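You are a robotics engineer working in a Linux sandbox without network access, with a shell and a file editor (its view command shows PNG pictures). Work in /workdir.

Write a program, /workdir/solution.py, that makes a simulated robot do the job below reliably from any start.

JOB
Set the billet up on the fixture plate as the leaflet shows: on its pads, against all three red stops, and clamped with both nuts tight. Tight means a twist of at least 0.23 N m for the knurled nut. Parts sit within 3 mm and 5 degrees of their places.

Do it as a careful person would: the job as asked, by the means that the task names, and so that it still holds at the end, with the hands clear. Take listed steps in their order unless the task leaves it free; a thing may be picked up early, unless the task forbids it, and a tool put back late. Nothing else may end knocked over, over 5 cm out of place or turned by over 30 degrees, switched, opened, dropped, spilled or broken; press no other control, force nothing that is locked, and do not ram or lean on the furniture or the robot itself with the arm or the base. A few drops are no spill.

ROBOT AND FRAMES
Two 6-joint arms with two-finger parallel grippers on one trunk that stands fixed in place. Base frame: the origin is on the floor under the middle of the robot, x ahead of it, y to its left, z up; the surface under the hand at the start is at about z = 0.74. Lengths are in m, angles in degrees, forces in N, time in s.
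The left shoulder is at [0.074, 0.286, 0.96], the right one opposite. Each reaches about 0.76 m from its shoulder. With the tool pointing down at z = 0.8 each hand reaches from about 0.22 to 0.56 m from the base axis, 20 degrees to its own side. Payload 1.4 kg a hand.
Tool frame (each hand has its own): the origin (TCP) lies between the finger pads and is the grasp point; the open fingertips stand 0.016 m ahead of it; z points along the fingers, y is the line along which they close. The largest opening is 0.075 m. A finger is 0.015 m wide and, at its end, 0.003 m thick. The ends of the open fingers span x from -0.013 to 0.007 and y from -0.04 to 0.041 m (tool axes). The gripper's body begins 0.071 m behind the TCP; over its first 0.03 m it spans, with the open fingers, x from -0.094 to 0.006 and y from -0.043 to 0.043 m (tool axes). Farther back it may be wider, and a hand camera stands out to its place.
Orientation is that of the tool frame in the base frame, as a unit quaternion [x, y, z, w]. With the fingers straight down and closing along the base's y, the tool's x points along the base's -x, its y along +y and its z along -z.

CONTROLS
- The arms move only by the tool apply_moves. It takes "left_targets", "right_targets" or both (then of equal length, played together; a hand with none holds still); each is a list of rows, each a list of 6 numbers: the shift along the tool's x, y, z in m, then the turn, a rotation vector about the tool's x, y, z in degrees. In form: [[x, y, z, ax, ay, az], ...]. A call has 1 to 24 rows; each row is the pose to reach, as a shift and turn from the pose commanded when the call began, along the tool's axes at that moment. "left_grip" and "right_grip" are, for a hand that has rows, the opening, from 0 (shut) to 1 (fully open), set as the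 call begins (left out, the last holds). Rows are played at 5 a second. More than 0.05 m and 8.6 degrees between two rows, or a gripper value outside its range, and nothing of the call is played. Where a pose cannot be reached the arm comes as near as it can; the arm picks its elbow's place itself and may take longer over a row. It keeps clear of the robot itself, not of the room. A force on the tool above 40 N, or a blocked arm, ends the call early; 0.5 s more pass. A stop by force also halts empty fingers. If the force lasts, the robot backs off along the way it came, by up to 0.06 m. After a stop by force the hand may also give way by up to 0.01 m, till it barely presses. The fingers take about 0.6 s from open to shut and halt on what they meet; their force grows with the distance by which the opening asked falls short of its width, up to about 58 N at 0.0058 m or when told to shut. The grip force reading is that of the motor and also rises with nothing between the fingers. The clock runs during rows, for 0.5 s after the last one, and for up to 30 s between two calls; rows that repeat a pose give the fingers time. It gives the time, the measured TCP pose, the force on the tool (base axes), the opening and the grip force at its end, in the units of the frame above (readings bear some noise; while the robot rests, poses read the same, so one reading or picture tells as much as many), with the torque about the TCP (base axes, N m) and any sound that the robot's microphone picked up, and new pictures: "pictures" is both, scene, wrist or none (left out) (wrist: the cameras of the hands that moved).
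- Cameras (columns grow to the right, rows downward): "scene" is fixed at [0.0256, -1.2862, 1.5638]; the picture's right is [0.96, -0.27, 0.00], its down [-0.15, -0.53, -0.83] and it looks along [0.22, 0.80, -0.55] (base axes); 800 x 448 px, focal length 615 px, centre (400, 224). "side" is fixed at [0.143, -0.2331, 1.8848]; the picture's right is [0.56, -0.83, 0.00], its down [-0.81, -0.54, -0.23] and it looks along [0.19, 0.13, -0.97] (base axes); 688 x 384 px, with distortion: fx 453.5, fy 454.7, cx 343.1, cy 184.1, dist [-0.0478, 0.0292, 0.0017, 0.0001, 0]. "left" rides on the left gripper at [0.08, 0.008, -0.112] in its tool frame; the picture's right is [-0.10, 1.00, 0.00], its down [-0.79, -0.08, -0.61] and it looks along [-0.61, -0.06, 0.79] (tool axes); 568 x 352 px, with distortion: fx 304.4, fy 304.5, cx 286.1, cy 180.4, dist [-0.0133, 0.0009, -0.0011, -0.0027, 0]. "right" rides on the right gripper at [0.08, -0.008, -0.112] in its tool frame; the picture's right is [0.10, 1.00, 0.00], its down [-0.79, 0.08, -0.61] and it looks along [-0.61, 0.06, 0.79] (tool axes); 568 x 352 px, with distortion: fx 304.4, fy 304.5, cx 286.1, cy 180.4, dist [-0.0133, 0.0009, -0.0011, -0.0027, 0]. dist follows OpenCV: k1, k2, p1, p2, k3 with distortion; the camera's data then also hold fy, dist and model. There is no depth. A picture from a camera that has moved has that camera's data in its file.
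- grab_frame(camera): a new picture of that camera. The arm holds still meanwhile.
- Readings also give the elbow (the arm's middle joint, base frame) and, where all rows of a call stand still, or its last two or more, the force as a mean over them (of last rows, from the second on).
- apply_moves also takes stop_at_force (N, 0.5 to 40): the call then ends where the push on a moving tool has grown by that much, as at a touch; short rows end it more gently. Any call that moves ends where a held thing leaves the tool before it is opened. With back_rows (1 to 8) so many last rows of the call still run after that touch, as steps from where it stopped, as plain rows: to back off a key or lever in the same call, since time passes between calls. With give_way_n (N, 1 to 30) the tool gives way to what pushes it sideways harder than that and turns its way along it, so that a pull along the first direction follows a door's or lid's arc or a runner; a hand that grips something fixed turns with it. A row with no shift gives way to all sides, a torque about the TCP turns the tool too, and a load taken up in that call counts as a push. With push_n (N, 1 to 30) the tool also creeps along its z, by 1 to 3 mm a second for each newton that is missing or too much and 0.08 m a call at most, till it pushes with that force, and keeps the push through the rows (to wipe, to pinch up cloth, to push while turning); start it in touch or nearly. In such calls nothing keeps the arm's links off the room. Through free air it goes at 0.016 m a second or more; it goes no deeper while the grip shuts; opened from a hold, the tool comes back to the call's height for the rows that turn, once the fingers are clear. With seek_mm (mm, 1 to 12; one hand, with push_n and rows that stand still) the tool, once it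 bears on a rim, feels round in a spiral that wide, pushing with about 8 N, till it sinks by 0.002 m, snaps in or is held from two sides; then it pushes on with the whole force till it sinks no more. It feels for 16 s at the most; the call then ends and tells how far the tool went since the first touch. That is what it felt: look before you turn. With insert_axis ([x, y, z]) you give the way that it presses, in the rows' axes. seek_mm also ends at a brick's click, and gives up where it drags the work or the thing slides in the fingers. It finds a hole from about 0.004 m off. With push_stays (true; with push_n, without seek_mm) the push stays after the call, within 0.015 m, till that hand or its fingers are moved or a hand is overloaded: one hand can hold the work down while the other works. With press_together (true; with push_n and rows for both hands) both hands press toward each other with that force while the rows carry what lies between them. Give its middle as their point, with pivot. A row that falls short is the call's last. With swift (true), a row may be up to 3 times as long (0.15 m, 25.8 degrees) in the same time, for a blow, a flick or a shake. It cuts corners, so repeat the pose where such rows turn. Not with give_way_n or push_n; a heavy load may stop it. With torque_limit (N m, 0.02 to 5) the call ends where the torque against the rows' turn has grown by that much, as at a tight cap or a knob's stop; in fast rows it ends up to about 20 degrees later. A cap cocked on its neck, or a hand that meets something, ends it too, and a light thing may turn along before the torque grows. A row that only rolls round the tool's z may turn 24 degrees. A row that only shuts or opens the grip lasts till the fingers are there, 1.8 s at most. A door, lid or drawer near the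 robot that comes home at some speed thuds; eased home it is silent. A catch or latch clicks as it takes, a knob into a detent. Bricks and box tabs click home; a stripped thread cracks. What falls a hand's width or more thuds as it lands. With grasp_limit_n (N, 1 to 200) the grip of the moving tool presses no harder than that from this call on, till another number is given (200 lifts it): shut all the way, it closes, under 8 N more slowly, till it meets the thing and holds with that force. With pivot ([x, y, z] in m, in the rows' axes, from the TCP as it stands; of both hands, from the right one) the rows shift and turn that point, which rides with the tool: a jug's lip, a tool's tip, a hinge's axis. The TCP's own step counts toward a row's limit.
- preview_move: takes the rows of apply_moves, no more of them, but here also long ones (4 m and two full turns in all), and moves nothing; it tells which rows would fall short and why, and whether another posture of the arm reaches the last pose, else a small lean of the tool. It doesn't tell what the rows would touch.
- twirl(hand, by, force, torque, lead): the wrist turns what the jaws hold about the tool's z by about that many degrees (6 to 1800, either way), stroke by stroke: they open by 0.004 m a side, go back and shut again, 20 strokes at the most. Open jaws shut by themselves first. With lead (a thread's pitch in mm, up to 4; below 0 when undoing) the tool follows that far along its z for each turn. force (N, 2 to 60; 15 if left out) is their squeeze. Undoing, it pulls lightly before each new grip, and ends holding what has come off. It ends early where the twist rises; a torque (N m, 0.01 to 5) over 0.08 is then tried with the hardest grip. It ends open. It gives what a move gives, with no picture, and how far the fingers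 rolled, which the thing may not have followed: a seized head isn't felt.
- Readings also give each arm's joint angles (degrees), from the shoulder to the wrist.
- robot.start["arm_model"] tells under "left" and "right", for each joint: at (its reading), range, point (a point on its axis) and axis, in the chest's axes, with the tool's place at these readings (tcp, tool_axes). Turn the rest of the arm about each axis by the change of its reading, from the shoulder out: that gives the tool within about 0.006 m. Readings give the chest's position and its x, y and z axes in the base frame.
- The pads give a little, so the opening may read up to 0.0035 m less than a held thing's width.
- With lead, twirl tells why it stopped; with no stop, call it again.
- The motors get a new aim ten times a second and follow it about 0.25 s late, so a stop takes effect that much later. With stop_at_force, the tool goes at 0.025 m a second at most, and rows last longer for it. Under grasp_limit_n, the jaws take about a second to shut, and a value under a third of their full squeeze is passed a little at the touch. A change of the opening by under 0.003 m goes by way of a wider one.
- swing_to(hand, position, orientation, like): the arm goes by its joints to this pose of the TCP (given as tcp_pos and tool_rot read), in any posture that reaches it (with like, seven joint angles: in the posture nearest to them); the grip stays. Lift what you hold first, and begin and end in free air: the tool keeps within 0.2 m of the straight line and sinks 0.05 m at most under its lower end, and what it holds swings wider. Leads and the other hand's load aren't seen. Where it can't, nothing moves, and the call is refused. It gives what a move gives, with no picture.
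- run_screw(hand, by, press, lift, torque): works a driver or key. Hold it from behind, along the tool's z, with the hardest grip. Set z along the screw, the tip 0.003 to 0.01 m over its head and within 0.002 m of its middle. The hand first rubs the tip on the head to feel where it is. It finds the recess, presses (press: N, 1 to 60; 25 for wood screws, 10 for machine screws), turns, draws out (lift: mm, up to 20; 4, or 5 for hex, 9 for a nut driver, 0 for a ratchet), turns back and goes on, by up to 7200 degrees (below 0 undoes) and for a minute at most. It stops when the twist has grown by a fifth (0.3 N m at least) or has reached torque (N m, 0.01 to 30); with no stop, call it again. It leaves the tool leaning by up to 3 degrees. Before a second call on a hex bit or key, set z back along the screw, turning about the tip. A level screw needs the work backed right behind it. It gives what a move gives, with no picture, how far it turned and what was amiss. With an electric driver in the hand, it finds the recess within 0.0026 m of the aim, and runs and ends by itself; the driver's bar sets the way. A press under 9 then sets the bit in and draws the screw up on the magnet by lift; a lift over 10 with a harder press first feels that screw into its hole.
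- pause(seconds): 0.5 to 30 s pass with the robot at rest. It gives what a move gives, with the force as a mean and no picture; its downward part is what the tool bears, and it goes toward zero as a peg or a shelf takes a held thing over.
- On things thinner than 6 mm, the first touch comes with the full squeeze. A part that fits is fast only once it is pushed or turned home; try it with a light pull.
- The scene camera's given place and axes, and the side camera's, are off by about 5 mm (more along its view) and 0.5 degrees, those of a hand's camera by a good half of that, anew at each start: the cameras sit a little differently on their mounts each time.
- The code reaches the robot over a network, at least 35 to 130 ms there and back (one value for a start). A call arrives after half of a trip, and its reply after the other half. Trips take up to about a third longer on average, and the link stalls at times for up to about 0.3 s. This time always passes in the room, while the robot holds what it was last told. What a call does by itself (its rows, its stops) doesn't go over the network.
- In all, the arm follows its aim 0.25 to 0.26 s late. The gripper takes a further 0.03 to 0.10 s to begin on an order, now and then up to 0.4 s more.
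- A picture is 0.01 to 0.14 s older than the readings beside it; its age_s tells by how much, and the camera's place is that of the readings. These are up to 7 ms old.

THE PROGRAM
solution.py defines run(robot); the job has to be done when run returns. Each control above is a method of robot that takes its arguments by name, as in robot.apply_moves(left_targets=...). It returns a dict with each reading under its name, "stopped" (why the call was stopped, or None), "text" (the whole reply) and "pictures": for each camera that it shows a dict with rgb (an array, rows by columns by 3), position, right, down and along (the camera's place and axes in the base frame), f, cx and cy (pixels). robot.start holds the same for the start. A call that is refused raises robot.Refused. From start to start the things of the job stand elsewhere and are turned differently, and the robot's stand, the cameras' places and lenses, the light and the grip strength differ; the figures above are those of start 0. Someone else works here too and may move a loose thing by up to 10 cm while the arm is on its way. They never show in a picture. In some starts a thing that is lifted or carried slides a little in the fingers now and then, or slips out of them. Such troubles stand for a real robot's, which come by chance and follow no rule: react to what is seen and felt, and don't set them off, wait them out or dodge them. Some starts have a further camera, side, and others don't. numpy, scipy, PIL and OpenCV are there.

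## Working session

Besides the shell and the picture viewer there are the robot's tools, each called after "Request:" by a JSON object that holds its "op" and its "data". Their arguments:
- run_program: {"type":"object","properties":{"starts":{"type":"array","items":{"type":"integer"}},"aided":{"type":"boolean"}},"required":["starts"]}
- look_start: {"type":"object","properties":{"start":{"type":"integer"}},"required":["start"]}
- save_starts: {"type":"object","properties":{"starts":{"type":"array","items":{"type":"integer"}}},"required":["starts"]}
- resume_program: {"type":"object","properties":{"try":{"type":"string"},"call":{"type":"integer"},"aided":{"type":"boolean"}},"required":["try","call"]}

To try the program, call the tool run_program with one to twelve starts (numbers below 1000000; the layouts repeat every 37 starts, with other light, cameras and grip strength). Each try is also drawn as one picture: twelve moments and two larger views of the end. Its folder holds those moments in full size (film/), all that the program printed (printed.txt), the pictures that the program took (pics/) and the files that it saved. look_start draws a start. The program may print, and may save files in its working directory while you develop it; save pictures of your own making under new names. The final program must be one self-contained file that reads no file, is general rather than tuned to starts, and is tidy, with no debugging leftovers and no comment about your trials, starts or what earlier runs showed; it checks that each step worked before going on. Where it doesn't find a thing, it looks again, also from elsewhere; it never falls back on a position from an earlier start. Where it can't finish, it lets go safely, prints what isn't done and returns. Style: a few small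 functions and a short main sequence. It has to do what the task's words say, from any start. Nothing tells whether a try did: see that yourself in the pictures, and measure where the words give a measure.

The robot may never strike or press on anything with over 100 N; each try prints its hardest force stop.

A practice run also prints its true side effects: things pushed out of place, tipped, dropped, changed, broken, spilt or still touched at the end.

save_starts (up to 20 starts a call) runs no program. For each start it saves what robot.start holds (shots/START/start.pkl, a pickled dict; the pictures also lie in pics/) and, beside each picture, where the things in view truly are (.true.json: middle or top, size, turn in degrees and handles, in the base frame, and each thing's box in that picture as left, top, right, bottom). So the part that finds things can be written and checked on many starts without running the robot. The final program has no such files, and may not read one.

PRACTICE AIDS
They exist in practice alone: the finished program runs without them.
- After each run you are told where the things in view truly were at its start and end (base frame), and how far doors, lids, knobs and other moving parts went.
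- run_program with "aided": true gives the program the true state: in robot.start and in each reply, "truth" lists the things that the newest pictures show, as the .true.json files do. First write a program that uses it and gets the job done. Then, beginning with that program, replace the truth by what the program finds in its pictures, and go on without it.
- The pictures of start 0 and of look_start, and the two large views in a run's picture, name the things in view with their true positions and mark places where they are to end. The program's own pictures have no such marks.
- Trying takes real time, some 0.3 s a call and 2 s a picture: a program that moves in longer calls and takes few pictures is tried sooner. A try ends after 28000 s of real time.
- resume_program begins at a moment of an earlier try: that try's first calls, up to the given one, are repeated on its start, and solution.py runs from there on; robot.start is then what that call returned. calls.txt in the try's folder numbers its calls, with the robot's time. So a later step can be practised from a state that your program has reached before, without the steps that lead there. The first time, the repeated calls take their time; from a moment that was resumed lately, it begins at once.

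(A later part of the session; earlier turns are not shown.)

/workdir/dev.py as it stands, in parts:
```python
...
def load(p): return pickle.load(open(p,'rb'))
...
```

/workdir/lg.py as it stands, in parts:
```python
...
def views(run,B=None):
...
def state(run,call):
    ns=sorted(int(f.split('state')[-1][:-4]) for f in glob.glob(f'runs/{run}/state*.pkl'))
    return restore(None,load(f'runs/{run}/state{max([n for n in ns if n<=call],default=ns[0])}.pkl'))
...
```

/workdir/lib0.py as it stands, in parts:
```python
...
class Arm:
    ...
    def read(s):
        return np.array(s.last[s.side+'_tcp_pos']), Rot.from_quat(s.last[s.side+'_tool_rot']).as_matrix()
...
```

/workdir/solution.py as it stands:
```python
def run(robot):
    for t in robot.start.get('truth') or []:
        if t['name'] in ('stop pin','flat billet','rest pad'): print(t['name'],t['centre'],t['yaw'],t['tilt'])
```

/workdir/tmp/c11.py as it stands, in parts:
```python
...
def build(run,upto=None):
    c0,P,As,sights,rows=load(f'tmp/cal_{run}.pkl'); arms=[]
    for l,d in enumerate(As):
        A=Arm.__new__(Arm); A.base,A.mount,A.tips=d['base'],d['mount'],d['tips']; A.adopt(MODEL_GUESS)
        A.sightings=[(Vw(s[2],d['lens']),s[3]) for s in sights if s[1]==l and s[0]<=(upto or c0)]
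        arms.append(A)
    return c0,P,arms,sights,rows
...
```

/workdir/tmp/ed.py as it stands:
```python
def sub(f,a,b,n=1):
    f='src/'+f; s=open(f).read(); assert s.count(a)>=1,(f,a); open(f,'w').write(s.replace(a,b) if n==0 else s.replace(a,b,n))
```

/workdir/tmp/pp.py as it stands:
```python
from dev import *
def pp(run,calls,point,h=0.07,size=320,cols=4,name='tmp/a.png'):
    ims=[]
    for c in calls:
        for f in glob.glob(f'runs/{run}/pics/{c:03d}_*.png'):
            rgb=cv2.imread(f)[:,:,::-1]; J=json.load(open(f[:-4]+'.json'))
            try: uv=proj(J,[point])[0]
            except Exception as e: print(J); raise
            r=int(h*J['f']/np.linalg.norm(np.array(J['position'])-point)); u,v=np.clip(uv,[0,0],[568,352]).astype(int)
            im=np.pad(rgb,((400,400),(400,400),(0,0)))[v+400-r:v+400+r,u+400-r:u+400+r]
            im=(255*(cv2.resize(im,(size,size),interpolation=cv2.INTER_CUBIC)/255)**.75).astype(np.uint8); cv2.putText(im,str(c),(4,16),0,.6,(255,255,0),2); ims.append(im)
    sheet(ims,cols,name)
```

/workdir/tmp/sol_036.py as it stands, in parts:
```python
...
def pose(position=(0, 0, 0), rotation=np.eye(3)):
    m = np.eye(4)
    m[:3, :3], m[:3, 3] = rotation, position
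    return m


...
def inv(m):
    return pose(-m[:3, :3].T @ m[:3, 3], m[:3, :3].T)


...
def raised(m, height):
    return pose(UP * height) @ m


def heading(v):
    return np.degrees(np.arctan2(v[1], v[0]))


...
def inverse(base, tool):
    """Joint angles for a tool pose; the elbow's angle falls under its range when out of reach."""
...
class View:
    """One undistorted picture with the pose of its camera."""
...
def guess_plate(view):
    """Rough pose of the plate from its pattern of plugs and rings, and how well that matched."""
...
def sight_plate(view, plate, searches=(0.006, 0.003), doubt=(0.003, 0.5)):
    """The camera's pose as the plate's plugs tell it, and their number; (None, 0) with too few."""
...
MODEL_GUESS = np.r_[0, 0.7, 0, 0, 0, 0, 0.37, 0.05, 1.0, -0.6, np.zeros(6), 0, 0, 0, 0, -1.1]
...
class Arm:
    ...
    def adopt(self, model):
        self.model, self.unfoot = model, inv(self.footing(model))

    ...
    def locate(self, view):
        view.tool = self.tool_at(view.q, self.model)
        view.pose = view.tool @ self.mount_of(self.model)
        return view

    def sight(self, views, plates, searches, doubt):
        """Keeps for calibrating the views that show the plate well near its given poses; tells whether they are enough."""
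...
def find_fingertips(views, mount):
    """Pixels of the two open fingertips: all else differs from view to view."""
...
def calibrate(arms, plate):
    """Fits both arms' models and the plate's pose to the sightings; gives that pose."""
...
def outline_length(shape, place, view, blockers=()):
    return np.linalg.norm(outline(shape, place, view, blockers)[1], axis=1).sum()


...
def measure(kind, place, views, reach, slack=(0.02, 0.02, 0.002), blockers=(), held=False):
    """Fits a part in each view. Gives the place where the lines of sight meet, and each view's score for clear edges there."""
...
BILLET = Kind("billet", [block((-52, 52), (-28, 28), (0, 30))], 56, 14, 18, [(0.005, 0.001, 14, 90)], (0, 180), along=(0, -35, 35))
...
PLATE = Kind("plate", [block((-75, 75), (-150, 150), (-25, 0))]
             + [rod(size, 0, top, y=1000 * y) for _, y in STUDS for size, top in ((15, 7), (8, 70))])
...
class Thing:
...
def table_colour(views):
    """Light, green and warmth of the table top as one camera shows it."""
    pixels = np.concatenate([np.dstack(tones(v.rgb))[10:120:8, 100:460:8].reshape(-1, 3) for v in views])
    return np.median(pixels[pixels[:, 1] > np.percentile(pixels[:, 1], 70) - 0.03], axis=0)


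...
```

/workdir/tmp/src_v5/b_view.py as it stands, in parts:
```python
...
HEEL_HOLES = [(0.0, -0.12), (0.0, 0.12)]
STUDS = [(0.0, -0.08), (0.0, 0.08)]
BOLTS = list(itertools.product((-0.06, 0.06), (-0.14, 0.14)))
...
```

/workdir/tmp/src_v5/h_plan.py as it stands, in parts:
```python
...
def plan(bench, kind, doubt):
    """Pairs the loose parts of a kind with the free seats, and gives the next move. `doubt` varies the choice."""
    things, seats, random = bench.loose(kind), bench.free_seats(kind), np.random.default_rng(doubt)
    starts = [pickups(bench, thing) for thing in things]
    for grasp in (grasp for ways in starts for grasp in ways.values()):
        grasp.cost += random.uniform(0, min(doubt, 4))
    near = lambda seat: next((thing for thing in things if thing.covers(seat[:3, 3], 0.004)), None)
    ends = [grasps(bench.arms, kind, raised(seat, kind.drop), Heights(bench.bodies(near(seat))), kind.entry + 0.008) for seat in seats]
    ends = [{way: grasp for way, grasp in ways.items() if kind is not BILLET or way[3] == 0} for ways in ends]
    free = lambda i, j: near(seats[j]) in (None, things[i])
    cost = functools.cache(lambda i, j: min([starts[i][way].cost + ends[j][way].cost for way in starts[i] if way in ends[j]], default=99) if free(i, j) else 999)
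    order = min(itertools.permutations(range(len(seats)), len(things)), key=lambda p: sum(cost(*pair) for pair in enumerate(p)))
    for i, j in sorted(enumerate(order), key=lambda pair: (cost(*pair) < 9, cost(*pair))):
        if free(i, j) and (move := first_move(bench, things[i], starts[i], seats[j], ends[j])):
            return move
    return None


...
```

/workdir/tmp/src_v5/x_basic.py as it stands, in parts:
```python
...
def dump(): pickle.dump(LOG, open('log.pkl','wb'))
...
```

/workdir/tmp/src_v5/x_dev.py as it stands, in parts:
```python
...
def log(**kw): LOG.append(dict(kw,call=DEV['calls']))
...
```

Request:
{"op": "resume_program", "data": {"try": "runs/036_start1006", "call": 377, "aided": true}}

```text
start 1006: the program ran to its end; ended at 774 s after 0 calls; force stops 0; side effects: fx heel1 is still touched; picture: runs/037_start1006/film.png
truly, at the start (base frame, m): rest pad middle [0.209, 0.132, 0.753], turned -158.0 degrees; rest pad middle [0.292, 0.149, 0.761], turned -92.0 degrees; rest pad middle [0.244, 0.023, 0.753], turned 10.0 degrees; stop pin middle [0.296, 0.029, 0.762], turned 171.0 degrees; stop pin middle [0.188, 0.04, 0.762], turned 137.0 degrees; stop pin middle [0.437, -0.017, 0.762], turned 132.0 degrees; heel pillar middle [0.459, 0.065, 0.769], turned 152.0 degrees; heel pillar middle [0.512, -0.001, 0.769], turned 174.0 degrees; flat billet middle [0.469, -0.236, 0.755], turned 66.0 degrees; strap clamp middle [0.28, -0.355, 0.746], turned -47.0 degrees; clamp washer middle [0.454, -0.366, 0.76], turned -95.0 degrees; strap clamp middle [0.226, -0.462, 0.746], turned -28.0 degrees; clamp washer middle [0.449, -0.422, 0.76], turned -95.0 degrees; knurled nut middle [0.355, -0.479, 0.75], turned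 -135.0 degrees; knurled nut middle [0.325, -0.608, 0.75], turned -11.0 degrees; washer stand middle [0.452, -0.394, 0.751], turned -95.0 degrees
truly, at the end (base frame, m): rest pad middle [0.34, -0.11, 0.765], turned -173.0 degrees; rest pad middle [0.3, -0.11, 0.765], turned -152.0 degrees; rest pad middle [0.32, -0.19, 0.765], turned -35.0 degrees; stop pin middle [0.361, -0.13, 0.774], turned 140.0 degrees; stop pin middle [0.32, -0.089, 0.774], turned -135.0 degrees; stop pin middle [0.361, -0.19, 0.774], turned 101.0 degrees; heel pillar middle [0.32, -0.03, 0.78], turned 91.0 degrees; heel pillar middle [0.317, -0.271, 0.829], turned -142.0 degrees; flat billet middle [0.325, -0.149, 0.793], turned 90.0 degrees; strap clamp middle [0.28, -0.355, 0.746], turned -47.0 degrees; clamp washer middle [0.454, -0.366, 0.76], turned -95.0 degrees; strap clamp middle [0.226, -0.462, 0.746], turned -28.0 degrees; clamp washer middle [0.449, -0.422, 0.76], turned -95.0 degrees; knurled nut middle [0.355, -0.479, 0.75], turned -135.0 degrees; knurled nut middle [0.325, -0.608, 0.75], turned -11.0 degrees; washer stand middle [0.452, -0.394, 0.751], turned -95.0 degrees
rest pad [0.34, -0.11, 0.765] -173.0 0
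rest pad [0.3, -0.11, 0.765] -152.0 0
rest pad [0.32, -0.19, 0.765] -35.0 0
stop pin [0.361, -0.13, 0.774] 140.0 4
stop pin [0.32, -0.089, 0.774] -135.0 4
stop pin [0.361, -0.19, 0.774] 101.0 2
flat billet [0.325, -0.149, 0.793] 90.0 0
```

```bash
cd /workdir && awk 'NR>=377 && NR<=600 && NR%6==0 {printf "%s %s;",$1,$2}' runs/036_start1006/calls.txt; echo; cat runs/036_start1006/pics/472_right.json | head -c 900; for f in 377 379 406 437 440 444 460 472 474 497 499 521 531 533 552 560 579 587 607 618 731; do python -c "
import json,glob;J=json.load(open(glob.glob('runs/036_start1006/pics/${f}_*.json')[0]));print($f,J.get('t'),J['position'],end=' | ')"; done
```

```text
378 775.5;384 786.1;390 799.2;396 810.6;402 822.6;408 834.9;414 849.0;420 861.5;426 875.8;432 888.1;438 898.6;444 906.5;450 921.6;456 932.6;462 943.4;468 954.4;474 967.4;480 985.1;486 996.9;492 1007.3;498 1017.2;504 1025.7;510 1038.0;516 1051.7;522 1061.3;528 1071.8;534 1084.7;540 1095.8;546 1106.9;552 1119.9;558 1132.8;564 1148.2;570 1165.6;576 1183.3;582 1197.4;588 1215.3;594 1233.0;600 1247.2;
{"position": [0.2332, -0.1049, 1.0643], "right": [-0.5839, 0.8118, -0.0004], "down": [0.6147, 0.4424, 0.653], "along": [0.5303, 0.381, -0.7573], "f": 304.4, "cx": 286.1, "cy": 180.4, "fy": 304.5, "dist": [-0.0133, 0.0009, -0.0011, -0.0027, 0], "model": "radial", "age_s": 0.03}377 None [0.2755, -0.1696, 1.0556] | 379 None [0.2186, -0.3253, 0.9701] | 406 None [0.323, -0.0282, 0.9579] | 437 None [0.338, -0.2676, 0.9432] | 440 None [0.2006, -0.3356, 0.9415] | 444 None [0.1518, -0.4831, 0.9579] | 460 None [0.3152, -0.0778, 0.9984] | 472 None [0.2332, -0.1049, 1.0643] | 474 None [0.4006, -0.2095, 1.0239] | 497 None [0.1551, -0.4035, 1.0358] | 499 None [0.2158, -0.4607, 1.0499] | 521 None [0.3032, -0.2315, 0.999] | 531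 None [0.2671, -0.2446, 1.0754] | 533 None [0.172, -0.3825, 0.9911] | 552 None [0.2396, -0.2542, 0.9745] | 560 None [0.276, -0.2386, 1.0247] | 579 None [0.2615, -0.1238, 0.9777] | 587 None [0.2616, -0.1163, 1.0179] | 607 None [0.34, -0.3017, 0.9888] | 618 None [0.2393, -0.2549, 0.9988] | 731 None [0.3319, -0.2486, 0.9977] | 
```

Request:
{"op": "resume_program", "data": {"try": "runs/036_start1006", "call": 486, "aided": true}}

```text
start 1006: the program ran to its end; ended at 1000 s after 0 calls; force stops 0; side effects: none; picture: runs/038_start1006/film.png
truly, at the start (base frame, m): rest pad middle [0.209, 0.132, 0.753], turned -158.0 degrees; rest pad middle [0.292, 0.149, 0.761], turned -92.0 degrees; rest pad middle [0.244, 0.023, 0.753], turned 10.0 degrees; stop pin middle [0.296, 0.029, 0.762], turned 171.0 degrees; stop pin middle [0.188, 0.04, 0.762], turned 137.0 degrees; stop pin middle [0.437, -0.017, 0.762], turned 132.0 degrees; heel pillar middle [0.459, 0.065, 0.769], turned 152.0 degrees; heel pillar middle [0.512, -0.001, 0.769], turned 174.0 degrees; flat billet middle [0.469, -0.236, 0.755], turned 66.0 degrees; strap clamp middle [0.28, -0.355, 0.746], turned -47.0 degrees; clamp washer middle [0.454, -0.366, 0.76], turned -95.0 degrees; strap clamp middle [0.226, -0.462, 0.746], turned -28.0 degrees; clamp washer middle [0.449, -0.422, 0.76], turned -95.0 degrees; knurled nut middle [0.355, -0.479, 0.75], turned -135.0 degrees; knurled nut middle [0.325, -0.608, 0.75], turned -11.0 degrees; washer stand middle [0.452, -0.394, 0.751], turned -95.0 degrees
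truly, at the end (base frame, m): stop pin middle [0.361, -0.13, 0.774], turned 140.0 degrees; stop pin middle [0.361, -0.19, 0.774], turned 101.0 degrees; heel pillar middle [0.32, -0.27, 0.78], turned -142.0 degrees; flat billet middle [0.325, -0.149, 0.793], turned 90.0 degrees; strap clamp middle [0.32, -0.067, 0.814], turned 90.0 degrees; clamp washer middle [0.454, -0.366, 0.76], turned -95.0 degrees; strap clamp middle [0.273, -0.332, 0.76], turned -78.0 degrees; clamp washer middle [0.449, -0.422, 0.76], turned -95.0 degrees; knurled nut middle [0.359, -0.47, 0.75], turned -136.0 degrees; knurled nut middle [0.325, -0.608, 0.75], turned -11.0 degrees; washer stand middle [0.452, -0.394, 0.751], turned -95.0 degrees; leaflet middle [0.705, -0.14, 0.873], turned -83.0 degrees; locator rack middle [0.342, 0.148, 0.75], turned -92.0 degrees
stop pin [0.361, -0.13, 0.774] 140.0 4
stop pin [0.361, -0.19, 0.774] 101.0 2
flat billet [0.325, -0.149, 0.793] 90.0 0
```

Request:
{"op": "resume_program", "data": {"try": "runs/036_start1006", "call": 600, "aided": true}}

```text
start 1006: the program ran to its end; ended at 1243 s after 0 calls; force stops 1, the hardest at 41 N; side effects: fx pad2 is still touched; picture: runs/039_start1006/film.png
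truly, at the start (base frame, m): rest pad middle [0.209, 0.132, 0.753], turned -158.0 degrees; rest pad middle [0.292, 0.149, 0.761], turned -92.0 degrees; rest pad middle [0.244, 0.023, 0.753], turned 10.0 degrees; stop pin middle [0.296, 0.029, 0.762], turned 171.0 degrees; stop pin middle [0.188, 0.04, 0.762], turned 137.0 degrees; stop pin middle [0.437, -0.017, 0.762], turned 132.0 degrees; heel pillar middle [0.459, 0.065, 0.769], turned 152.0 degrees; heel pillar middle [0.512, -0.001, 0.769], turned 174.0 degrees; flat billet middle [0.469, -0.236, 0.755], turned 66.0 degrees; strap clamp middle [0.28, -0.355, 0.746], turned -47.0 degrees; clamp washer middle [0.454, -0.366, 0.76], turned -95.0 degrees; strap clamp middle [0.226, -0.462, 0.746], turned -28.0 degrees; clamp washer middle [0.449, -0.422, 0.76], turned -95.0 degrees; knurled nut middle [0.355, -0.479, 0.75], turned -135.0 degrees; knurled nut middle [0.325, -0.608, 0.75], turned -11.0 degrees; washer stand middle [0.452, -0.394, 0.751], turned -95.0 degrees
truly, at the end (base frame, m): rest pad middle [0.34, -0.11, 0.765], turned -173.0 degrees; rest pad middle [0.32, -0.191, 0.765], turned -38.0 degrees; stop pin middle [0.36, -0.13, 0.774], turned 140.0 degrees; stop pin middle [0.32, -0.09, 0.774], turned -136.0 degrees; stop pin middle [0.36, -0.19, 0.774], turned -6.0 degrees; heel pillar middle [0.32, -0.03, 0.78], turned 91.0 degrees; heel pillar middle [0.32, -0.27, 0.78], turned -152.0 degrees; flat billet middle [0.279, -0.138, 0.788], turned 46.0 degrees; strap clamp middle [0.32, -0.065, 0.816], turned 88.0 degrees; clamp washer middle [0.32, -0.07, 0.825], turned -40.0 degrees; strap clamp middle [0.273, -0.332, 0.76], turned -78.0 degrees; clamp washer middle [0.32, -0.231, 0.772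], turned -120.0 degrees; knurled nut middle [0.359, -0.47, 0.75], turned -136.0 degrees; knurled nut middle [0.325, -0.608, 0.75], turned -11.0 degrees; washer stand middle [0.45, -0.395, 0.751], turned -95.0 degrees; locator rack middle [0.342, 0.148, 0.75], turned -92.0 degrees
stop pin [0.36, -0.13, 0.774] 140.0 0
stop pin [0.36, -0.19, 0.774] -6.0 0
flat billet [0.279, -0.138, 0.788] 46.0 10
```

```bash
cd /workdir && cp tmp/sol_036.py solution.py && cat > tmp/uv.py <<'EOF'
exec(open('lg.py').read())
import json,os
def ubench(run):
    B=state('034_start80',0); V={}
    for f in sorted(glob.glob(f'runs/{run}/pics/*.png')):
        c,side=os.path.basename(f)[:-4].split('_'); c=int(c)
        if c==0: continue
        J=json.load(open(f[:-4]+'.json')); J['rgb']=cv2.imread(f)[:,:,::-1].copy(); v=View(J); A=B.arms[side=='left']
        v.arm,v.q,v.opening=A,inverse(A.base,v.pose@inv(A.mount)),.075; V[c]=v
    cache=f'tmp/cal_{run}.pkl'
    if not os.path.exists(cache):
        S=list(V.values())[:42]
        for A in B.arms: A.adopt(MODEL_GUESS)
        G={v:guess_plate(v.arm.locate(v)) for v in S}
        own=lambda A:sorted((v for v in S if v.arm is A),key=lambda v:-G[v][0])
        for A in B.arms:
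            sv=[v for v in S[:28] if v.arm is A]; A.table,A.tips=table_colour(sv),find_fingertips(sv,A.mount)
            A.sight(own(A)[:8],[G[v][1] for v in own(A)],(0.008,0.006,0.003),(0.03,6))
        P=calibrate(B.arms,max(G.values(),key=lambda g:g[0])[1])
        for A in B.arms: A.sight(map(A.locate,own(A)),itertools.repeat(P),(0.008,0.004),(0.005,1))
        P=calibrate(B.arms,P); pickle.dump((P,[(A.model,A.table) for A in B.arms]),open(cache,'wb'))
    P,M=load(cache)
    for A,(m,t) in zip(B.arms,M): A.adopt(m); A.table=t
    B.things=[B.things[0],Thing(PLATE,P)]
    for v in V.values(): v.arm.locate(v)
    return B,V
def snap(B,v):
    cam,n=sight_plate(v,B.plate); v.n=n
    if cam is not None: v.pose=cam
    return v
EOF
(cat tmp/uv.py; cat <<'EOF'
B,V=ubench('036_start1006'); P=B.plate; print(P[:3,3],heading(P[:,0]))
for c,v in V.items():
    if c<370: continue
    snap(B,v)
    if v.n>=10 and outline_length(BILLET.shape,P@BILLET.seats[0],v)>150:
        v.tool=raised(v.tool,1)
        pl,s=measure(BILLET,P@BILLET.seats[0],[v],.004,(.02,.02,.0002)); print(c,v.n,'billet',np.round(1000*(inv(P)@pl)[:3,3],1),round(heading((inv(P)@pl)[:,0]),1),s)
EOF
) | python -
```

```text
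[ 0.31 -0.15  0.77] -0.27523632942652543
377 43 billet [ 5.2  1.2 14. ] 89.7 [1.6]
379 24 billet [ 5.1  1.1 14. ] 89.6 [1.57]
396 29 billet [ 6.2  3.2 14. ] 87.5 [0.55]
406 20 billet [ 4.8  1.5 14. ] 89.3 [2.]
409 48 billet [ 5.  2. 14.] 89.4 [0.74]
430 39 billet [ 4.4  0.7 14. ] 88.9 [0.43]
437 28 billet [ 5.5  1.4 14. ] 89.7 [1.8]
440 50 billet [ 5.3  0.8 14. ] 89.4 [1.33]
444 24 billet [ 5.3  0.8 14. ] 88.8 [0.23]
446 20 billet [ 4.4  1.6 14. ] 89.8 [1.3]
460 24 billet [ 5.1  0.6 14. ] 89.8 [1.32]
472 25 billet [ 5.1  0.9 14. ] 89.4 [1.48]
474 17 billet [ 5.9  0.6 14. ] 90.0 [0.9]
505 30 billet [ 4.2  1.5 14. ] 90.1 [1.41]
521 23 billet [ 5.1  1.7 14. ] 89.6 [0.87]
531 54 billet [ 5.   1.5 14. ] 89.3 [1.23]
533 37 billet [ 4.9  1.  14. ] 89.2 [1.12]
552 37 billet [ 5.2  1.4 14. ] 89.6 [1.19]
560 46 billet [ 5.1  1.4 14. ] 89.3 [1.25]
579 19 billet [ 5.1  1.1 14. ] 89.2 [1.42]
587 20 billet [ 4.4  1.  14. ] 88.6 [1.47]
589 38 billet [ 5.2  1.6 14. ] 89.9 [1.07]
607 39 billet [ 5.4  0.8 14. ] 89.2 [0.91]
618 38 billet [ 5.2  1.1 14. ] 89.6 [1.17]
731 28 billet [ 4.5  3.  14. ] 89.9 [1.28]
734 27 billet [ 4.4  2.3 14. ] 89.2 [1.3]
752 21 billet [ 5.   2.2 14. ] 90.1 [1.54]
766 19 billet [ 4.1  2.9 14. ] 88.8 [1.45]
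872 23 billet [ 4.8  2.9 14. ] 89.1 [1.45]
876 20 billet [ 4.6  3.  14. ] 89.0 [1.44]
893 39 billet [ 5.   2.6 14. ] 89.8 [1.14]
```

```bash
cd /workdir; ls -d runs/034*; for s in $(ls -d runs/034* | head -3); do echo == $s; grep -E "stroke|tighten|thread|torque grew" $s/notes.txt | cut -c1-170 | awk '/stroke 0/{n++; last=$0; next} {if(n) print "  ("n" free) "last; n=0; print}' | grep -v CALL; done; grep -h "torque grew" runs/034_*/notes.txt | head -3; cat tmp/lean.py tmp/gap.py
```

```text
runs/034_start117
runs/034_start2
runs/034_start27
runs/034_start28
runs/034_start31
runs/034_start60
runs/034_start63
runs/034_start80
== runs/034_start117
549 thread 175 0.9 [  1.   1. -10.]
555 tighten right 0 175
  (12 free) 638 stroke 0 168 [0.2 0.3 0.9] [-0.21, 0.16, 0.21] 0.0285
644 stroke 1 49 [-0.1  3.1  0.8] [-0.13, -0.15, -0.03] 0.0282
649 stroke 2 10 [-1.5  5.2  0.3] [0.01, -0.04, -0.02] 0.0275
682 thread 175 1.0 [-6. -5. -9.]
690 tighten left 0 175
  (12 free) 773 stroke 0 167 [-0.9 -2.1 -0.5] [-0.36, -0.15, 0.28] 0.028
779 stroke 1 27 [4.9 0.6 0.7] [-0.15, 0.03, -0.14] 0.029
785 stroke 2 13 [ 6.8  2.9 -0.6] [-0.15, -0.14, -0.03] 0.0275
800 tighten right 0 175
806 stroke 1 12 [-1.3  4.3 -1.4] [-0.08, -0.15, -0.05] 0.0277
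812 stroke 2 13 [-1.4  4.4 -0.3] [-0.05, -0.15, -0.01] 0.0277
821 tighten left 0 175
827 stroke 1 14 [2.2 1.1 1.5] [-0.25, -0.16, -0.02] 0.0275
834 stroke 2 18 [8.5 3.2 1.3] [-0.29, -0.02, -0.13] 0.0275
== runs/034_start2
633 thread 175 1.5 [-8. -2. -8.]
639 tighten right 5 175
  (12 free) 723 stroke 0 168 [0.3 1.3 1.2] [-0.12, 0.08, 0.19] 0.0281
729 stroke 1 10 [-0.   1.6 -0.8] [-0.01, -0.07, 0.0] 0.0285
734 stroke 2 4 [ 0.7  1.4 -1. ] [-0.23, 0.14, -0.22] 0.0277
768 thread 155 1.6 [ 1. -3. -6.]
776 tighten left 10 175
  (12 free) 865 stroke 0 168 [-0.1 -0.8 -1. ] [0.24, 0.3, 0.17] 0.0286
871 stroke 1 37 [ 1.2 -0.7 -0.3] [0.03, 0.08, -0.1] 0.0289
878 stroke 2 7 [-0.  -1.4 -1.9] [0.05, 0.0, -0.12] 0.0289
893 tighten right 5 175
899 stroke 1 6 [0.1 1.4 2.2] [-0.12, -0.08, -0.19] 0.0277
906 stroke 2 8 [ 0.2  3.6 -0.6] [-0.06, -0.1, -0.12] 0.0276
915 tighten left 10 175
921 stroke 1 6 [-0.6 -1.8 -2.6] [-0.02, -0.04, -0.1] 0.0288
928 stroke 2 3 [ 1.7  0.9 -0.7] [0.04, -0.05, -0.24] 0.0278
== runs/034_start27
604 thread 175 1.9 [-6. -0. -8.]
610 tighten right 0 175
  (12 free) 694 stroke 0 167 [ 0.3  0.9 -2.2] [-0.02, -0.08, 0.23] 0.0285
700 stroke 1 45 [ 0.7  3.1 -1.3] [-0.08, 0.01, 0.08] 0.028
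706 stroke 2 9 [-0.3  4.3 -1.8] [-0.11, -0.1, -0.06] 0.0275
748 thread 175 1.2 [-9. -6. -8.]
754 tighten right 10 175
  (12 free) 849 stroke 0 167 [-0.9  1.3  1.1] [0.0, 0.02, 0.49] 0.0277
855 stroke 1 10 [ 0.5 -0.6  0.7] [0.0, -0.08, -0.07] 0.029
861 stroke 2 5 [ 0.1 -0.5 -2.1] [-0.07, -0.15, -0.06] 0.0277
873 tighten right 0 175
878 stroke 1 10 [ 0.2  3.8 -0.2] [-0.11, -0.16, -0.01] 0.0277
883 stroke 2 11 [ 0.3  4.  -1. ] [-0.06, 0.08, -0.02] 0.0277
890 tighten right 10 175
895 stroke 1 6 [ 0.6 -0.2 -1.6] [-0.03, -0.09, -0.12] 0.0275
900 stroke 2 7 [ 0.5 -0.5  1.4] [-0.04, -0.14, -0.19] 0.0277
644 CALL stopped in row 10 (right hand): the torque grew by the amount asked; the commanded pose is now the measured one
649 CALL stopped in row 3 (right hand): the torque grew by the amount asked; the commanded pose is now the measured one
779 CALL stopped in row 6 (left hand): the torque grew by the amount asked; the commanded pose is now the measured one
exec(open('lg.py').read())
import os
for d in sorted(glob.glob('runs/0[2-9]*')):
    if d<FROM or not os.path.exists(d+'/log.pkl') or 'done' not in open(d+'/printed.txt').read(): continue
    L=load(d+'/log.pkl'); prev=None; on=False; ph=[]; out=[]
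    for l in L:
        w=l.get('line','x x').split()
        if w[1]=='billet' and w[2]!='low': on=True; prev=None; out=[]; ph=[]; continue
        if w[1]=='plan': ph.append(w[2])
        if w[1] in('insert','thread','tighten'): ph.append(w[1][:3]+(w[2][0] if w[1]=='tighten' else ''))
        t=l.get('truth')
        if not t or not on: continue
        s=sorted([x for x in t if x['name']=='stop pin'],key=lambda s:s['centre'][1])
        if len(s)==3:
            k=''.join(str(x['tilt']) for x in s)
            if k!=prev: out.append('/'.join(ph[-2:])+':'+k); prev=k
    print(d[5:],' '.join(out))
exec(open('lg.py').read())
np.set_printoptions(precision=1)
import os
def gaps(last):
    b=last['flat billet'][0]; c=np.array(b['centre']); R=turn('z',(b['yaw']%180)-90)
    out=[]
    for s in sorted(last['stop pin'],key=lambda s:s['centre'][1]):
        p=(np.array(s['centre'])-c)@R*1000
        out.append(max(p[0]-28,p[1]-52)-8)
    return np.array(out),[s['tilt'] for s in sorted(last['stop pin'],key=lambda s:s['centre'][1])],b['yaw']%180
G=[]
for d in sorted(glob.glob('runs/0[2-9]*')):
    if d<FROM or not os.path.exists(d+'/log.pkl') or 'done' not in open(d+'/printed.txt').read(): continue
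    L=load(d+'/log.pkl'); last={}; first=None
    for l in L:
        t=l.get('truth')
        if 'plan heel' in l.get('line','') and first is None and 'flat billet' in last: first=gaps(last)
        if not t: continue
        for nm in set(x['name'] for x in t):
            xs=[x for x in t if x['name']==nm]
            if len(xs)>={'flat billet':1,'rest pad':3,'stop pin':3}.get(nm,2): last[nm]=xs
    if 'stop pin' in last: print(d[5:],first,gaps(last)); G.append(gaps(last)[0])
print(np.mean(G,0),np.std(G,0))
```

```bash
cd /workdir && cat > tmp/shift.py <<'EOF'
exec(open('tmp/uv.py').read())
np.set_printoptions(precision=1)
for d in sorted(glob.glob('runs/0[2-9]*')):
    if d<FROM or not os.path.exists(d+'/log.pkl') or 'done' not in open(d+'/printed.txt').read(): continue
    run=d[5:]; B=state(run,9999); V,N=views(run,B); P=B.plate
    T=[n['call'] for n in N if n['line'].split()[1]=='tighten']; th=[n for n in N if n['line'].split()[1]=='thread']
    st=[n['call'] for n in N if n['line'].split()[1:3]==['plan','washer']]
    if len(T)<3 or not st: continue
    ph=[[],[],[]]
    for c,v in V.items():
        if c<st[0]: continue
        snap(B,v)
        if v.n>=15 and outline_length(BILLET.shape,P@BILLET.seats[0],v)>200:
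            pl,s=measure(BILLET,P@BILLET.seats[0],[v],.004,(.02,.02,.0002),[(x,t.place) for t in B.of(STRAP) for x in STRAP.shape])
            if s[0]>1.0: ph[int(c>T[0])+int(c>T[1])].append([*1000*(inv(P)@pl)[:2,3],heading((inv(P)@pl)[:,0])])
    M=[np.median(p,0) if p else np.full(3,np.nan) for p in ph]
    print(run,'first',np.sign((inv(P)@th[0]['tool'])[1,3]),M[0],M[1]-M[0],M[2]-M[1],[len(p) for p in ph],flush=True)
EOF
(echo "FROM='runs/030'"; cat tmp/shift.py) | python -
```

```text
030_start12 first -1.0 [ 4.6  0.4 89.8] [-0.4  0.1  0.1] [0.3 0.2 0.7] [7, 2, 3]
030_start15 first 1.0 [ 5.   1.2 88.9] [ 0.1 -0.1 -0.1] [-0.7 -0.1 -0.3] [8, 2, 4]
030_start16 first 1.0 [ 5.   1.2 89.6] [-0.2  0.  -0.1] [ 0.1 -0.3 -0.1] [7, 3, 4]
030_start18 first -1.0 [ 5.1  1.3 89.2] [-0.1  0.1 -0. ] [-0.1  0.1 -0. ] [9, 4, 4]
030_start19 first 1.0 [ 5.   1.1 89.1] [-0.3 -0.2 -0.2] [-0.   0.2 -0.1] [7, 4, 4]
030_start28 first -1.0 [ 5.   1.3 89.1] [-0.7  0.3 -0.1] [ 0.  -0.1  0.1] [5, 2, 4]
030_start7 first 1.0 [ 5.   1.1 89.2] [ 0.2 -0.  -0.6] [-0.3 -0.1 -0. ] [7, 3, 4]
031_start11 first -1.0 [ 5.1  1.2 89.4] [-0.6 -0.3 -0.3] [0.2 0.7 0.3] [5, 4, 3]
031_start21 first -1.0 [ 5.3  1.4 89. ] [-0.3 -0.1 -0.1] [ 0.2 -0.   0. ] [8, 4, 3]
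031_start22 first -1.0 [ 5.   0.4 88.8] [ 0.  -0.3  0.7] [-0.2  0.5 -0.3] [7, 3, 4]
031_start24 first -1.0 [ 5.3  0.6 89.7] [-0.2  0.3 -0.3] [-0.   0.5  0.2] [7, 3, 4]
031_start25 first -1.0 [ 5.4  0.9 89.3] [-0.   0.   0.2] [-0.2  0.5  0.1] [6, 3, 3]
031_start29 first -1.0 [ 5.3  1.1 88.7] [-0.6  0.1  0.2] [0.3 0.1 0.1] [5, 2, 4]
031_start30 first -1.0 [ 5.2  1.  89.7] [-0.3  0.  -0.1] [ 0.   0.6 -0. ] [8, 4, 4]
031_start32 first -1.0 [ 5.1  0.5 89.4] [-0.3  0.2 -0.2] [-0.  -0.2 -0.2] [9, 4, 3]
032_start23 first -1.0 [ 5.5  1.1 89. ] [-0.6 -0.3  0.2] [ 0.3 -0.2 -0.2] [5, 2, 2]
032_start34 first -1.0 [ 5.3  1.  89.3] [-0.2  0.3 -0.2] [-0.1  0.3  0. ] [6, 3, 4]
032_start36 first 1.0 [ 5.2  0.9 89.3] [-0.3 -0.4 -0.1] [ 0.2  0.5 -0.1] [12, 3, 2]
032_start39 first -1.0 [ 5.2  1.1 88.7] [-0.5 -0.1 -0.2] [-0.1  0.2  0.2] [6, 2, 4]
032_start64 first -1.0 [ 2.9  0.9 88.7] [ 0.1 -0.2  0.1] [0.2 0.  0.2] [6, 2, 2]
032_start65 first -1.0 [ 5.1  1.3 89. ] [-1.2  0.2 -0. ] [0.2 0.2 0.2] [6, 3, 4]
034_start117 first -1.0 [ 5.3  1.  89.7] [-0.2 -0.  -0.2] [ 0.   0.3 -0.3] [8, 4, 4]
034_start2 first -1.0 [ 5.4  0.9 89.6] [-0.3  0.3 -0.1] [-0.   0.2  0. ] [8, 2, 4]
034_start27 first -1.0 [ 5.2  0.8 89.5] [-0.4 -0.2  0. ] [-0.2  0.1 -0.2] [5, 2, 1]
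034_start28 first -1.0 [ 4.7  1.1 89.2] [-0.4  0.4  0.1] [0.3 0.1 0.1] [6, 2, 9]
034_start31 first -1.0 [ 5.5  1.2 89.7] [-0.9 -0.8  0.5] [0.5 0.5 0.4] [4, 5, 4]
034_start60 first -1.0 [ 5.3  1.1 89.7] [-0.3 -0.4  0. ] [ 0.1  0.1 -0. ] [3, 2, 1]
034_start63 first 1.0 [ 5.1  1.3 89.5] [-0.2 -0.3 -0.3] [-0.2  0.1  0.1] [6, 3, 4]
035_start41 first -1.0 [ 5.5  0.5 89.9] [-0.3  0.1 -0.3] [-0.1  0.4  0. ] [5, 4, 4]
035_start44 first -1.0 [ 5.2  1.1 89.8] [-0.  -0.3 -0. ] [-0.6 -0.1 -0.5] [24, 4, 3]
035_start50 first -1.0 [ 5.3  0.9 90.1] [-0.6  0.1 -0.2] [ 0.1  0.3 -0.2] [12, 16, 3]
```

```bash
cd /workdir && (cat tmp/pp.py; echo "pp('036_start1006',[560,607,618,731,734,872,874,876],np.array([.32,-.21,.81]),.07,size=320,cols=4)") | python -; awk 'NR>=560 && NR<=700 {printf "%s:%.1f%s ",$1,$2-p,($4=="swing_to"?"S":"")} {p=$2}' runs/036_start1006/calls.txt
```

```text
560:0.9 561:2.1 562:3.7 563:2.3 564:2.1 565:1.4 566:5.5 567:1.6 568:1.5 569:5.6 570:1.8 571:2.3 572:1.4 573:5.5 574:1.6 575:1.5 576:5.4 577:1.7 578:2.2 579:1.5 580:5.4 581:1.8 582:1.5 583:5.4 584:1.7 585:2.2 586:1.5 587:5.4 588:1.7 589:1.4 590:5.5 591:1.6 592:2.2 593:1.5 594:5.5 595:1.7 596:1.6 597:5.5 598:1.7 599:2.3 600:1.4 601:5.5 602:1.6 603:1.5 604:5.5 605:1.6 606:2.3 607:1.4 608:5.4 609:1.7 610:1.4 611:5.5 612:1.8 613:2.3 614:1.8 615:5.5 616:1.8 617:1.4 618:5.5 619:1.6 620:2.4 621:1.5 622:5.5 623:1.6 624:1.4 625:5.5 626:1.8 627:2.3 628:1.4 629:5.5 630:1.6 631:1.5 632:5.4 633:1.7 634:2.2 635:1.5 636:5.6 637:1.7 638:1.4 639:5.5 640:1.7 641:2.2 642:1.4 643:5.5 644:1.6 645:1.5 646:5.4 647:1.7 648:2.2 649:1.5 650:5.4 651:1.6 652:1.5 653:5.5 654:1.6 655:2.2 656:1.5 657:7.3 658:1.4 659:4.5 660:2.3 661:1.4 662:1.6 663:1.5 664:1.2 665:2.1 666:1.0S 667:5.4 668:0.9 669:1.3 670:3.3 671:0.8 672:6.5 673:0.8 674:0.9 675:1.2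 676:3.9 677:0.9 678:3.6 679:2.1 680:2.4 681:0.9 682:2.3 683:1.4 684:1.5 685:2.0 686:5.4 687:1.9 688:0.8 689:0.9 690:1.9 691:2.1 692:2.2 693:2.3 694:1.8 695:5.5 696:1.8 697:1.4 698:1.0 699:1.4 700:2.1 
```

View /workdir/tmp/a.png

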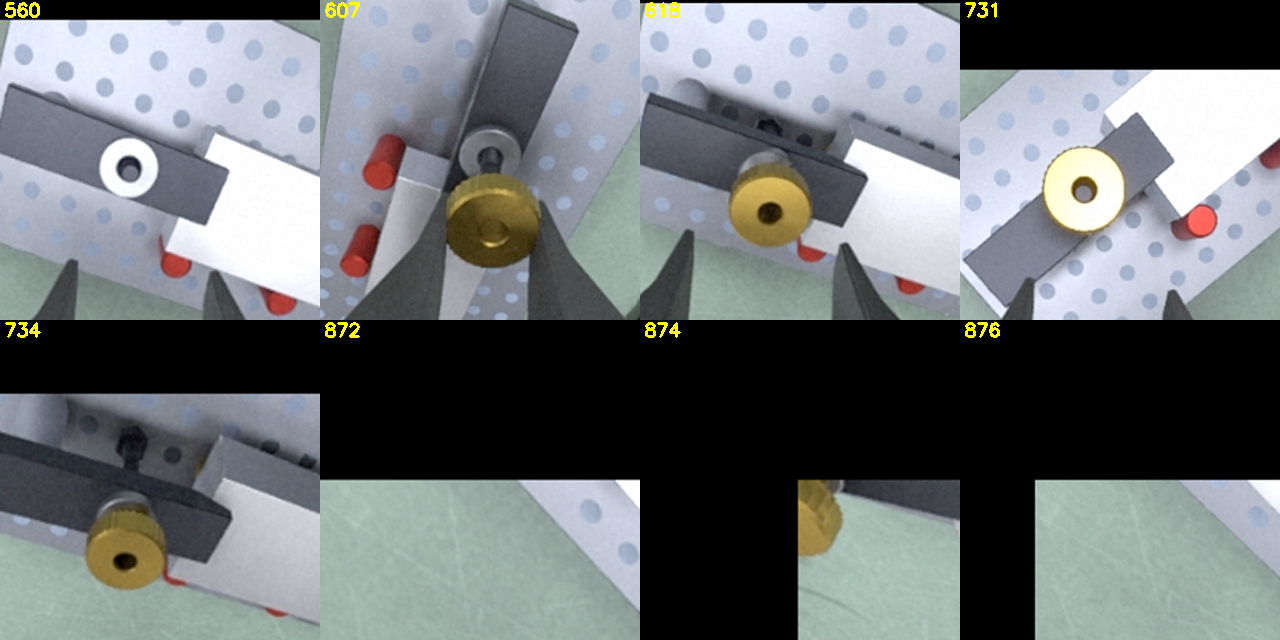

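```bash
cd /workdir && for r in 117 2 27 28 31; do d=runs/034_start$r; grep -E "torque grew" $d/notes.txt | awk '{print $1,$6}' | while read c row; do awk -v c=$c -v row=$row 'NR==c {printf "row%s:%.1f ",row,$2-p} {p=$2}' $d/calls.txt; done; echo; done; for d in runs/036*; do echo -n "$d: "; awk 'NR>520 && $2-p>5.9 {printf "%s:%.1f ",$1,$2-p} {p=$2}' $d/calls.txt; echo; done; grep -h "^[0-9]* CALL" runs/03[0-5]*/notes.txt | sed -E 's/^[0-9]+ //; s/[0-9.]+/N/g' | sort | uniq -c | sort -rn | head
```

```text
row10:5.1 row3:1.5 row6:3.2 row4:1.9 row4:1.6 row4:1.9 row4:1.9 row5:1.9 
row4:1.6 row3:1.1 row8:4.2 row3:1.2 row3:1.2 row3:1.2 row3:1.2 row3:1.1 
row10:4.9 row4:1.3 row3:1.5 row3:1.3 row3:1.5 row4:1.6 row3:1.2 row3:1.3 
row14:5.1 row3:1.2 row19:6.3 row3:1.1 row3:1.1 row3:1.0 row3:1.1 row3:1.1 row3:1.1 row3:1.1 
row16:6.0 row4:2.1 row14:4.8 row3:1.2 row4:1.8 row4:1.9 row4:1.4 row4:1.3 
runs/036_start1000: 529:6.4 664:6.3 691:10.9 774:19.6 795:14.2 819:15.2 839:12.2 
runs/036_start1001: 538:6.7 
runs/036_start1002: 778:6.7 
runs/036_start1003: 536:7.2 
runs/036_start1004: 534:7.5 
runs/036_start1005: 537:6.5 567:7.5 
runs/036_start1006: 657:7.3 672:6.5 
runs/036_start1007: 655:6.4 
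runs/036_start1008: 669:6.5 819:7.0 
    178 CALL stopped in row N (right hand): the torque grew by the amount asked; the commanded pose is now the measured one
     73 CALL stopped in row N (left hand): the torque grew by the amount asked; the commanded pose is now the measured one
     26 CALL right hand out of reach, approached as far as the arm can: row N (row N: the arm would meet the robot's body; short by N m and N degrees)
      5 CALL stopped in row N (right hand): the held thing left the tool; the commanded pose is now the measured one
      4 CALL stopped in row N (right hand): the force on the tool passed its limit at N N (the readings are from after the stop); the commanded pose is now the measured one
      3 CALL stopped in row N (left hand): the held thing left the tool; the commanded pose is now the measured one
      1 CALL heard: thud, thud, thud, thud
      1 CALL heard: thud
```

```bash
cd /workdir && cat > tmp/x.py <<'EOF'
exec(open('tmp/ed.py').read())
sub('h_plan.py','''    for i, j in sorted(enumerate(order), key=lambda pair: (cost(*pair) < 9, cost(*pair))):
''','''    rank = (lambda pair: pair[1]) if kind is NUT else lambda pair: (cost(*pair) < 9, cost(*pair))
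    for i, j in sorted(enumerate(order), key=rank):
''')
sub('b_view.py','STUDS = [(0.0, -0.08), (0.0, 0.08)]','STUDS = [(0.0, 0.08), (0.0, -0.08)]  # the first is clamped first: it has two pads under it')
EOF
python - < tmp/x.py; grep -n STUDS src/*.py | cut -c1-160; grep -nE "DROP|TROUBLE|search|END|push" runs/035_start38/notes.txt | cut -c1-220 | tail -42
```

```text
src/b_view.py:9:STUDS = [(0.0, 0.08), (0.0, -0.08)]  # the first is clamped first: it has two pads under it
src/b_view.py:12:PLUGS = np.array([p for p in GRID if p not in PAD_HOLES + STOP_HOLES + HEEL_HOLES + STUDS + BOLTS])
src/f_parts.py:45:WASHER = Kind("washer", [rod(23, 0, 5), rod(9.5, 5, 5.1)], 23, -2, 14, [(*stud, 56, 0) for stud in STUDS], drop=4)
src/f_parts.py:46:NUT = Kind("nut", [rod(29.5, 10, 20), rod(16, 0, 10), rod(8.5, 20, 20.1)], 29.5, 8, 9, [(*stud, 61, 0) for stud in STUDS], warm=True)
src/f_parts.py:53:             + [rod(size, 0, top, y=1000 * y) for _, y in STUDS for size, top in ((15, 7), (8, 70))])
228:787 DROP washer plate [0.001 0.078 0.881]
229:789 TROUBLE induced drop
231:797 search 3 [(0.68, array([ 0.56 , -0.41 ,  0.761]), 1.0), (0.46, array([ 0.307, -0.012,  0.767]), 1.0)]
232:811 search 7 [(0.68, array([ 0.56 , -0.41 ,  0.761]), 1.0), (0.46, array([ 0.305, -0.012,  0.767]), 1.0)]
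233:873 search all [(1.24, array([ 0.56 , -0.409,  0.761]), 1.0), (0.54, array([ 0.303, -0.293,  0.767]), 1.0)]
234:873 search truth {(0.365, -0.111, 0.822): 180, (0.564, -0.407, 0.76): 0}
254:919 TROUBLE the washer was not picked up
256:927 search 3 [(0.47, array([ 0.387, -0.239,  0.768]), 1.0)]
257:940 search 7 [(0.47, array([ 0.387, -0.239,  0.768]), 1.0)]
258:1002 search all [(0.51, array([ 0.304, -0.012,  0.767]), 1.0)]
259:1002 search truth {(0.365, -0.111, 0.822): 180, (0.37, -0.231, 0.823): 0}
263:1007 TROUBLE the washer is no longer where it was
265:1016 search 3 [(0.47, array([ 0.363, -0.069,  0.823]), 1.0)]
266:1028 search 7 [(0.47, array([ 0.363, -0.069,  0.823]), 1.0)]
267:1090 search all [(0.52, array([ 0.423, -0.292,  0.767]), 1.0)]
268:1090 search truth {(0.365, -0.111, 0.822): 180, (0.37, -0.231, 0.823): 0}
274:1104 TROUBLE the washer was not picked up
276:1111 search 3 []
277:1121 search 7 [(0.29, array([ 0.306, -0.292,  0.767]), 1.0)]
278:1183 search all [(0.4, array([ 0.363, -0.07 ,  0.823]), 1.0)]
279:1183 search truth {(0.365, -0.111, 0.822): 180, (0.37, -0.231, 0.823): 0}
284:1193 TROUBLE the washer is no longer where it was
286:1205 search 3 [(0.34, array([ 0.424, -0.013,  0.767]), 1.0)]
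287:1218 search 7 [(0.34, array([ 0.424, -0.013,  0.767]), 1.0)]
288:1280 search all [(0.4, array([0.808, 0.431, 0.742]), 1.0)]
289:1280 search truth {(0.365, -0.111, 0.822): 180, (0.37, -0.231, 0.823): 0}
290:1280 TROUBLE the washer could not be gripped
292:1286 search 3 []
293:1295 search 7 []
294:1357 search all [(0.41, array([ 0.303, -0.293,  0.768]), 1.0)]
295:1357 search truth {(0.365, -0.111, 0.822): 180, (0.37, -0.231, 0.823): 0}
301:1372 TROUBLE the washer was not picked up
303:1385 search 3 [(0.35, array([ 0.179, -0.218,  0.743]), 1.0)]
304:1398 search 7 [(0.31, array([ 0.179, -0.218,  0.743]), 1.0)]
305:1460 search all [(0.49, array([ 0.423, -0.013,  0.767]), 1.0)]
306:1460 search truth {(0.365, -0.111, 0.822): 180, (0.37, -0.231, 0.823): 0}
312:1474 TROUBLE the washer was not picked up
314:1487 search 3 [(0.32, array([ 0.367, -0.068,  0.823]), 1.0)]
315:1496 search 7 [(0.71, array([ 0.363, -0.122,  0.812]), 1.0)]
316:1558 search all [(0.71, array([ 0.363, -0.122,  0.812]), 1.0)]
317:1558 search truth {(0.365, -0.111, 0.822): 180, (0.37, -0.231, 0.823): 0}
321:1563 TROUBLE the washer is no longer where it was
```

```bash
cd /workdir && cat > tmp/x.py <<'EOF'
exec(open('lg.py').read())
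import os
for d in sorted(glob.glob('runs/0[2-9]*')):
    if not os.path.exists(d+'/log.pkl') or not os.path.exists(d+'/notes.txt'): continue
    t=open(d+'/notes.txt').read()
    if 'left the tool' not in t and 'slipped' not in t: continue
    L=load(d+'/log.pkl'); kind=None
    for i,l in enumerate(L):
        w=l.get('line','x x').split()
        if w[1]=='plan': kind=w[2]
        if w[1]=='gripped': g=l; 
        if 'left the tool' in l.get('line',''):
            side='left' if '(left' in l['line'] else 'right'
            r=[x for x in L[:i] if 'raw' in x][-1]['raw']
            print(d[5:],l['call'],kind,'calls since grip',l['call']-g['call'],np.array(r[side+'_tcp_pos'])-g['tool'][:3,3],'DROP' in ''.join(x.get('line','') for x in L[i-3:i+6]))
EOF
python - < tmp/x.py; for s in 40 52; do echo == $s; grep -nE "DROP|TROUBLE|search|END|push" runs/035_start$s/notes.txt | cut -c1-200 | tail -14; done
```

```text
== 40
244:1132 search truth {(0.369, -0.187, 0.814): 0, (0.438, -0.322, 0.753): 90}
245:1132 TROUBLE the strap could not be gripped
247:1139 search 3 []
248:1139 TROUBLE there is no place to look from
250:1201 search all [(0.26, array([0.181, 0.509, 0.746]), 1.0)]
251:1201 search truth {(0.369, -0.187, 0.814): 0, (0.438, -0.322, 0.753): 90}
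256:1213 TROUBLE the strap is no longer where it was
258:1221 search 3 []
259:1233 search 7 []
260:1295 search all [(0.25, array([ 0.185, -0.464,  0.746]), 1.0)]
261:1295 search truth {(0.369, -0.187, 0.814): 0, (0.438, -0.322, 0.753): 90}
262:1295 TROUBLE the strap could not be gripped
264:1302 search 3 []
265:1302 TROUBLE there is no place to look from
== 52
150:815 search all [(0.26, array([ 0.377, -0.1  ,  0.794]), 1.0)]
151:815 search truth {(0.316, -0.141, 0.784): 12}
155:822 TROUBLE the billet is no longer where it was
157:834 search 3 []
158:847 search 7 []
159:909 search all []
160:909 search truth {(0.316, -0.141, 0.784): 12}
161:909 TROUBLE the billet could not be gripped
163:971 search all []
164:971 search truth {(0.316, -0.141, 0.784): 12}
165:971 TROUBLE the billet could not be gripped
167:1033 search all []
168:1033 search truth {(0.316, -0.141, 0.784): 12}
169:1033 TROUBLE the billet could not be grippedTraceback (most recent call last):
  File "<stdin>", line 14, in <module>
IndexError: list index out of range
```

```bash
cd /workdir && sed -i "s/r=\[x for x in L\[:i\] if 'raw' in x\]\[-1\]\['raw'\]/r=([x for x in L[:i] if 'raw' in x] or [None])[-1]\n            if r is None: print(d[5:],l['call'],kind,l['call']-g['call']); continue\n            r=r['raw']/" tmp/x.py && python - < tmp/x.py
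```

```text
Traceback (most recent call last):
  File "<stdin>", line 15, in <module>
NameError: name 'g' is not defined
```

```bash
cd /workdir && sed -i "s/L=load(d+'\/log.pkl'); kind=None/L=load(d+'\/log.pkl'); kind=None; g={'call':0,'tool':np.eye(4)}/" tmp/x.py && python - < tmp/x.py
```

```text
020_start13 653 None 653
020_start13 660 None 660
022_start0 391 stop 3
022_start0 391 stop 3
022_start20 599 nut 9
022_start20 870 nut 14
022_start4 557 nut 13
025_start14 237 stop 3
025_start14 239 stop 5
025_start5 475 strap 2
025_start5 477 strap 4
027_start1 395 strap calls since grip 3 [0.01 0.   0.1 ] False
027_start1 397 strap calls since grip 5 [0.   0.   0.15] False
027_start10 573 nut calls since grip 3 [ 0.01 -0.    0.12] False
027_start10 575 nut calls since grip 5 [ 0.   -0.    0.17] False
031_start24 303 billet calls since grip 1 [ 0.01 -0.    0.03] False
031_start25 364 heel calls since grip 3 [-0.19 -0.46  0.11] False
031_start25 366 heel calls since grip 5 [-0.19 -0.46  0.15] False
032_start36 594 nut calls since grip 9 [-0.06  0.14  0.11] False
034_start27 477 strap calls since grip 1 [-0.    0.    0.03] False
034_start60 369 heel calls since grip 3 [0.   0.   0.09] False
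034_start60 371 heel calls since grip 5 [0.   0.   0.14] False
035_start40 521 heel calls since grip 3 [-0.01 -0.03  0.08] False
035_start40 523 heel calls since grip 5 [-0.   -0.03  0.13] False
035_start40 806 strap calls since grip 3 [0.03 0.15 0.13] False
035_start40 808 strap calls since grip 5 [0.03 0.14 0.18] False
035_start41 1288 nut calls since grip 172 [0.08 0.35 0.09] False
```

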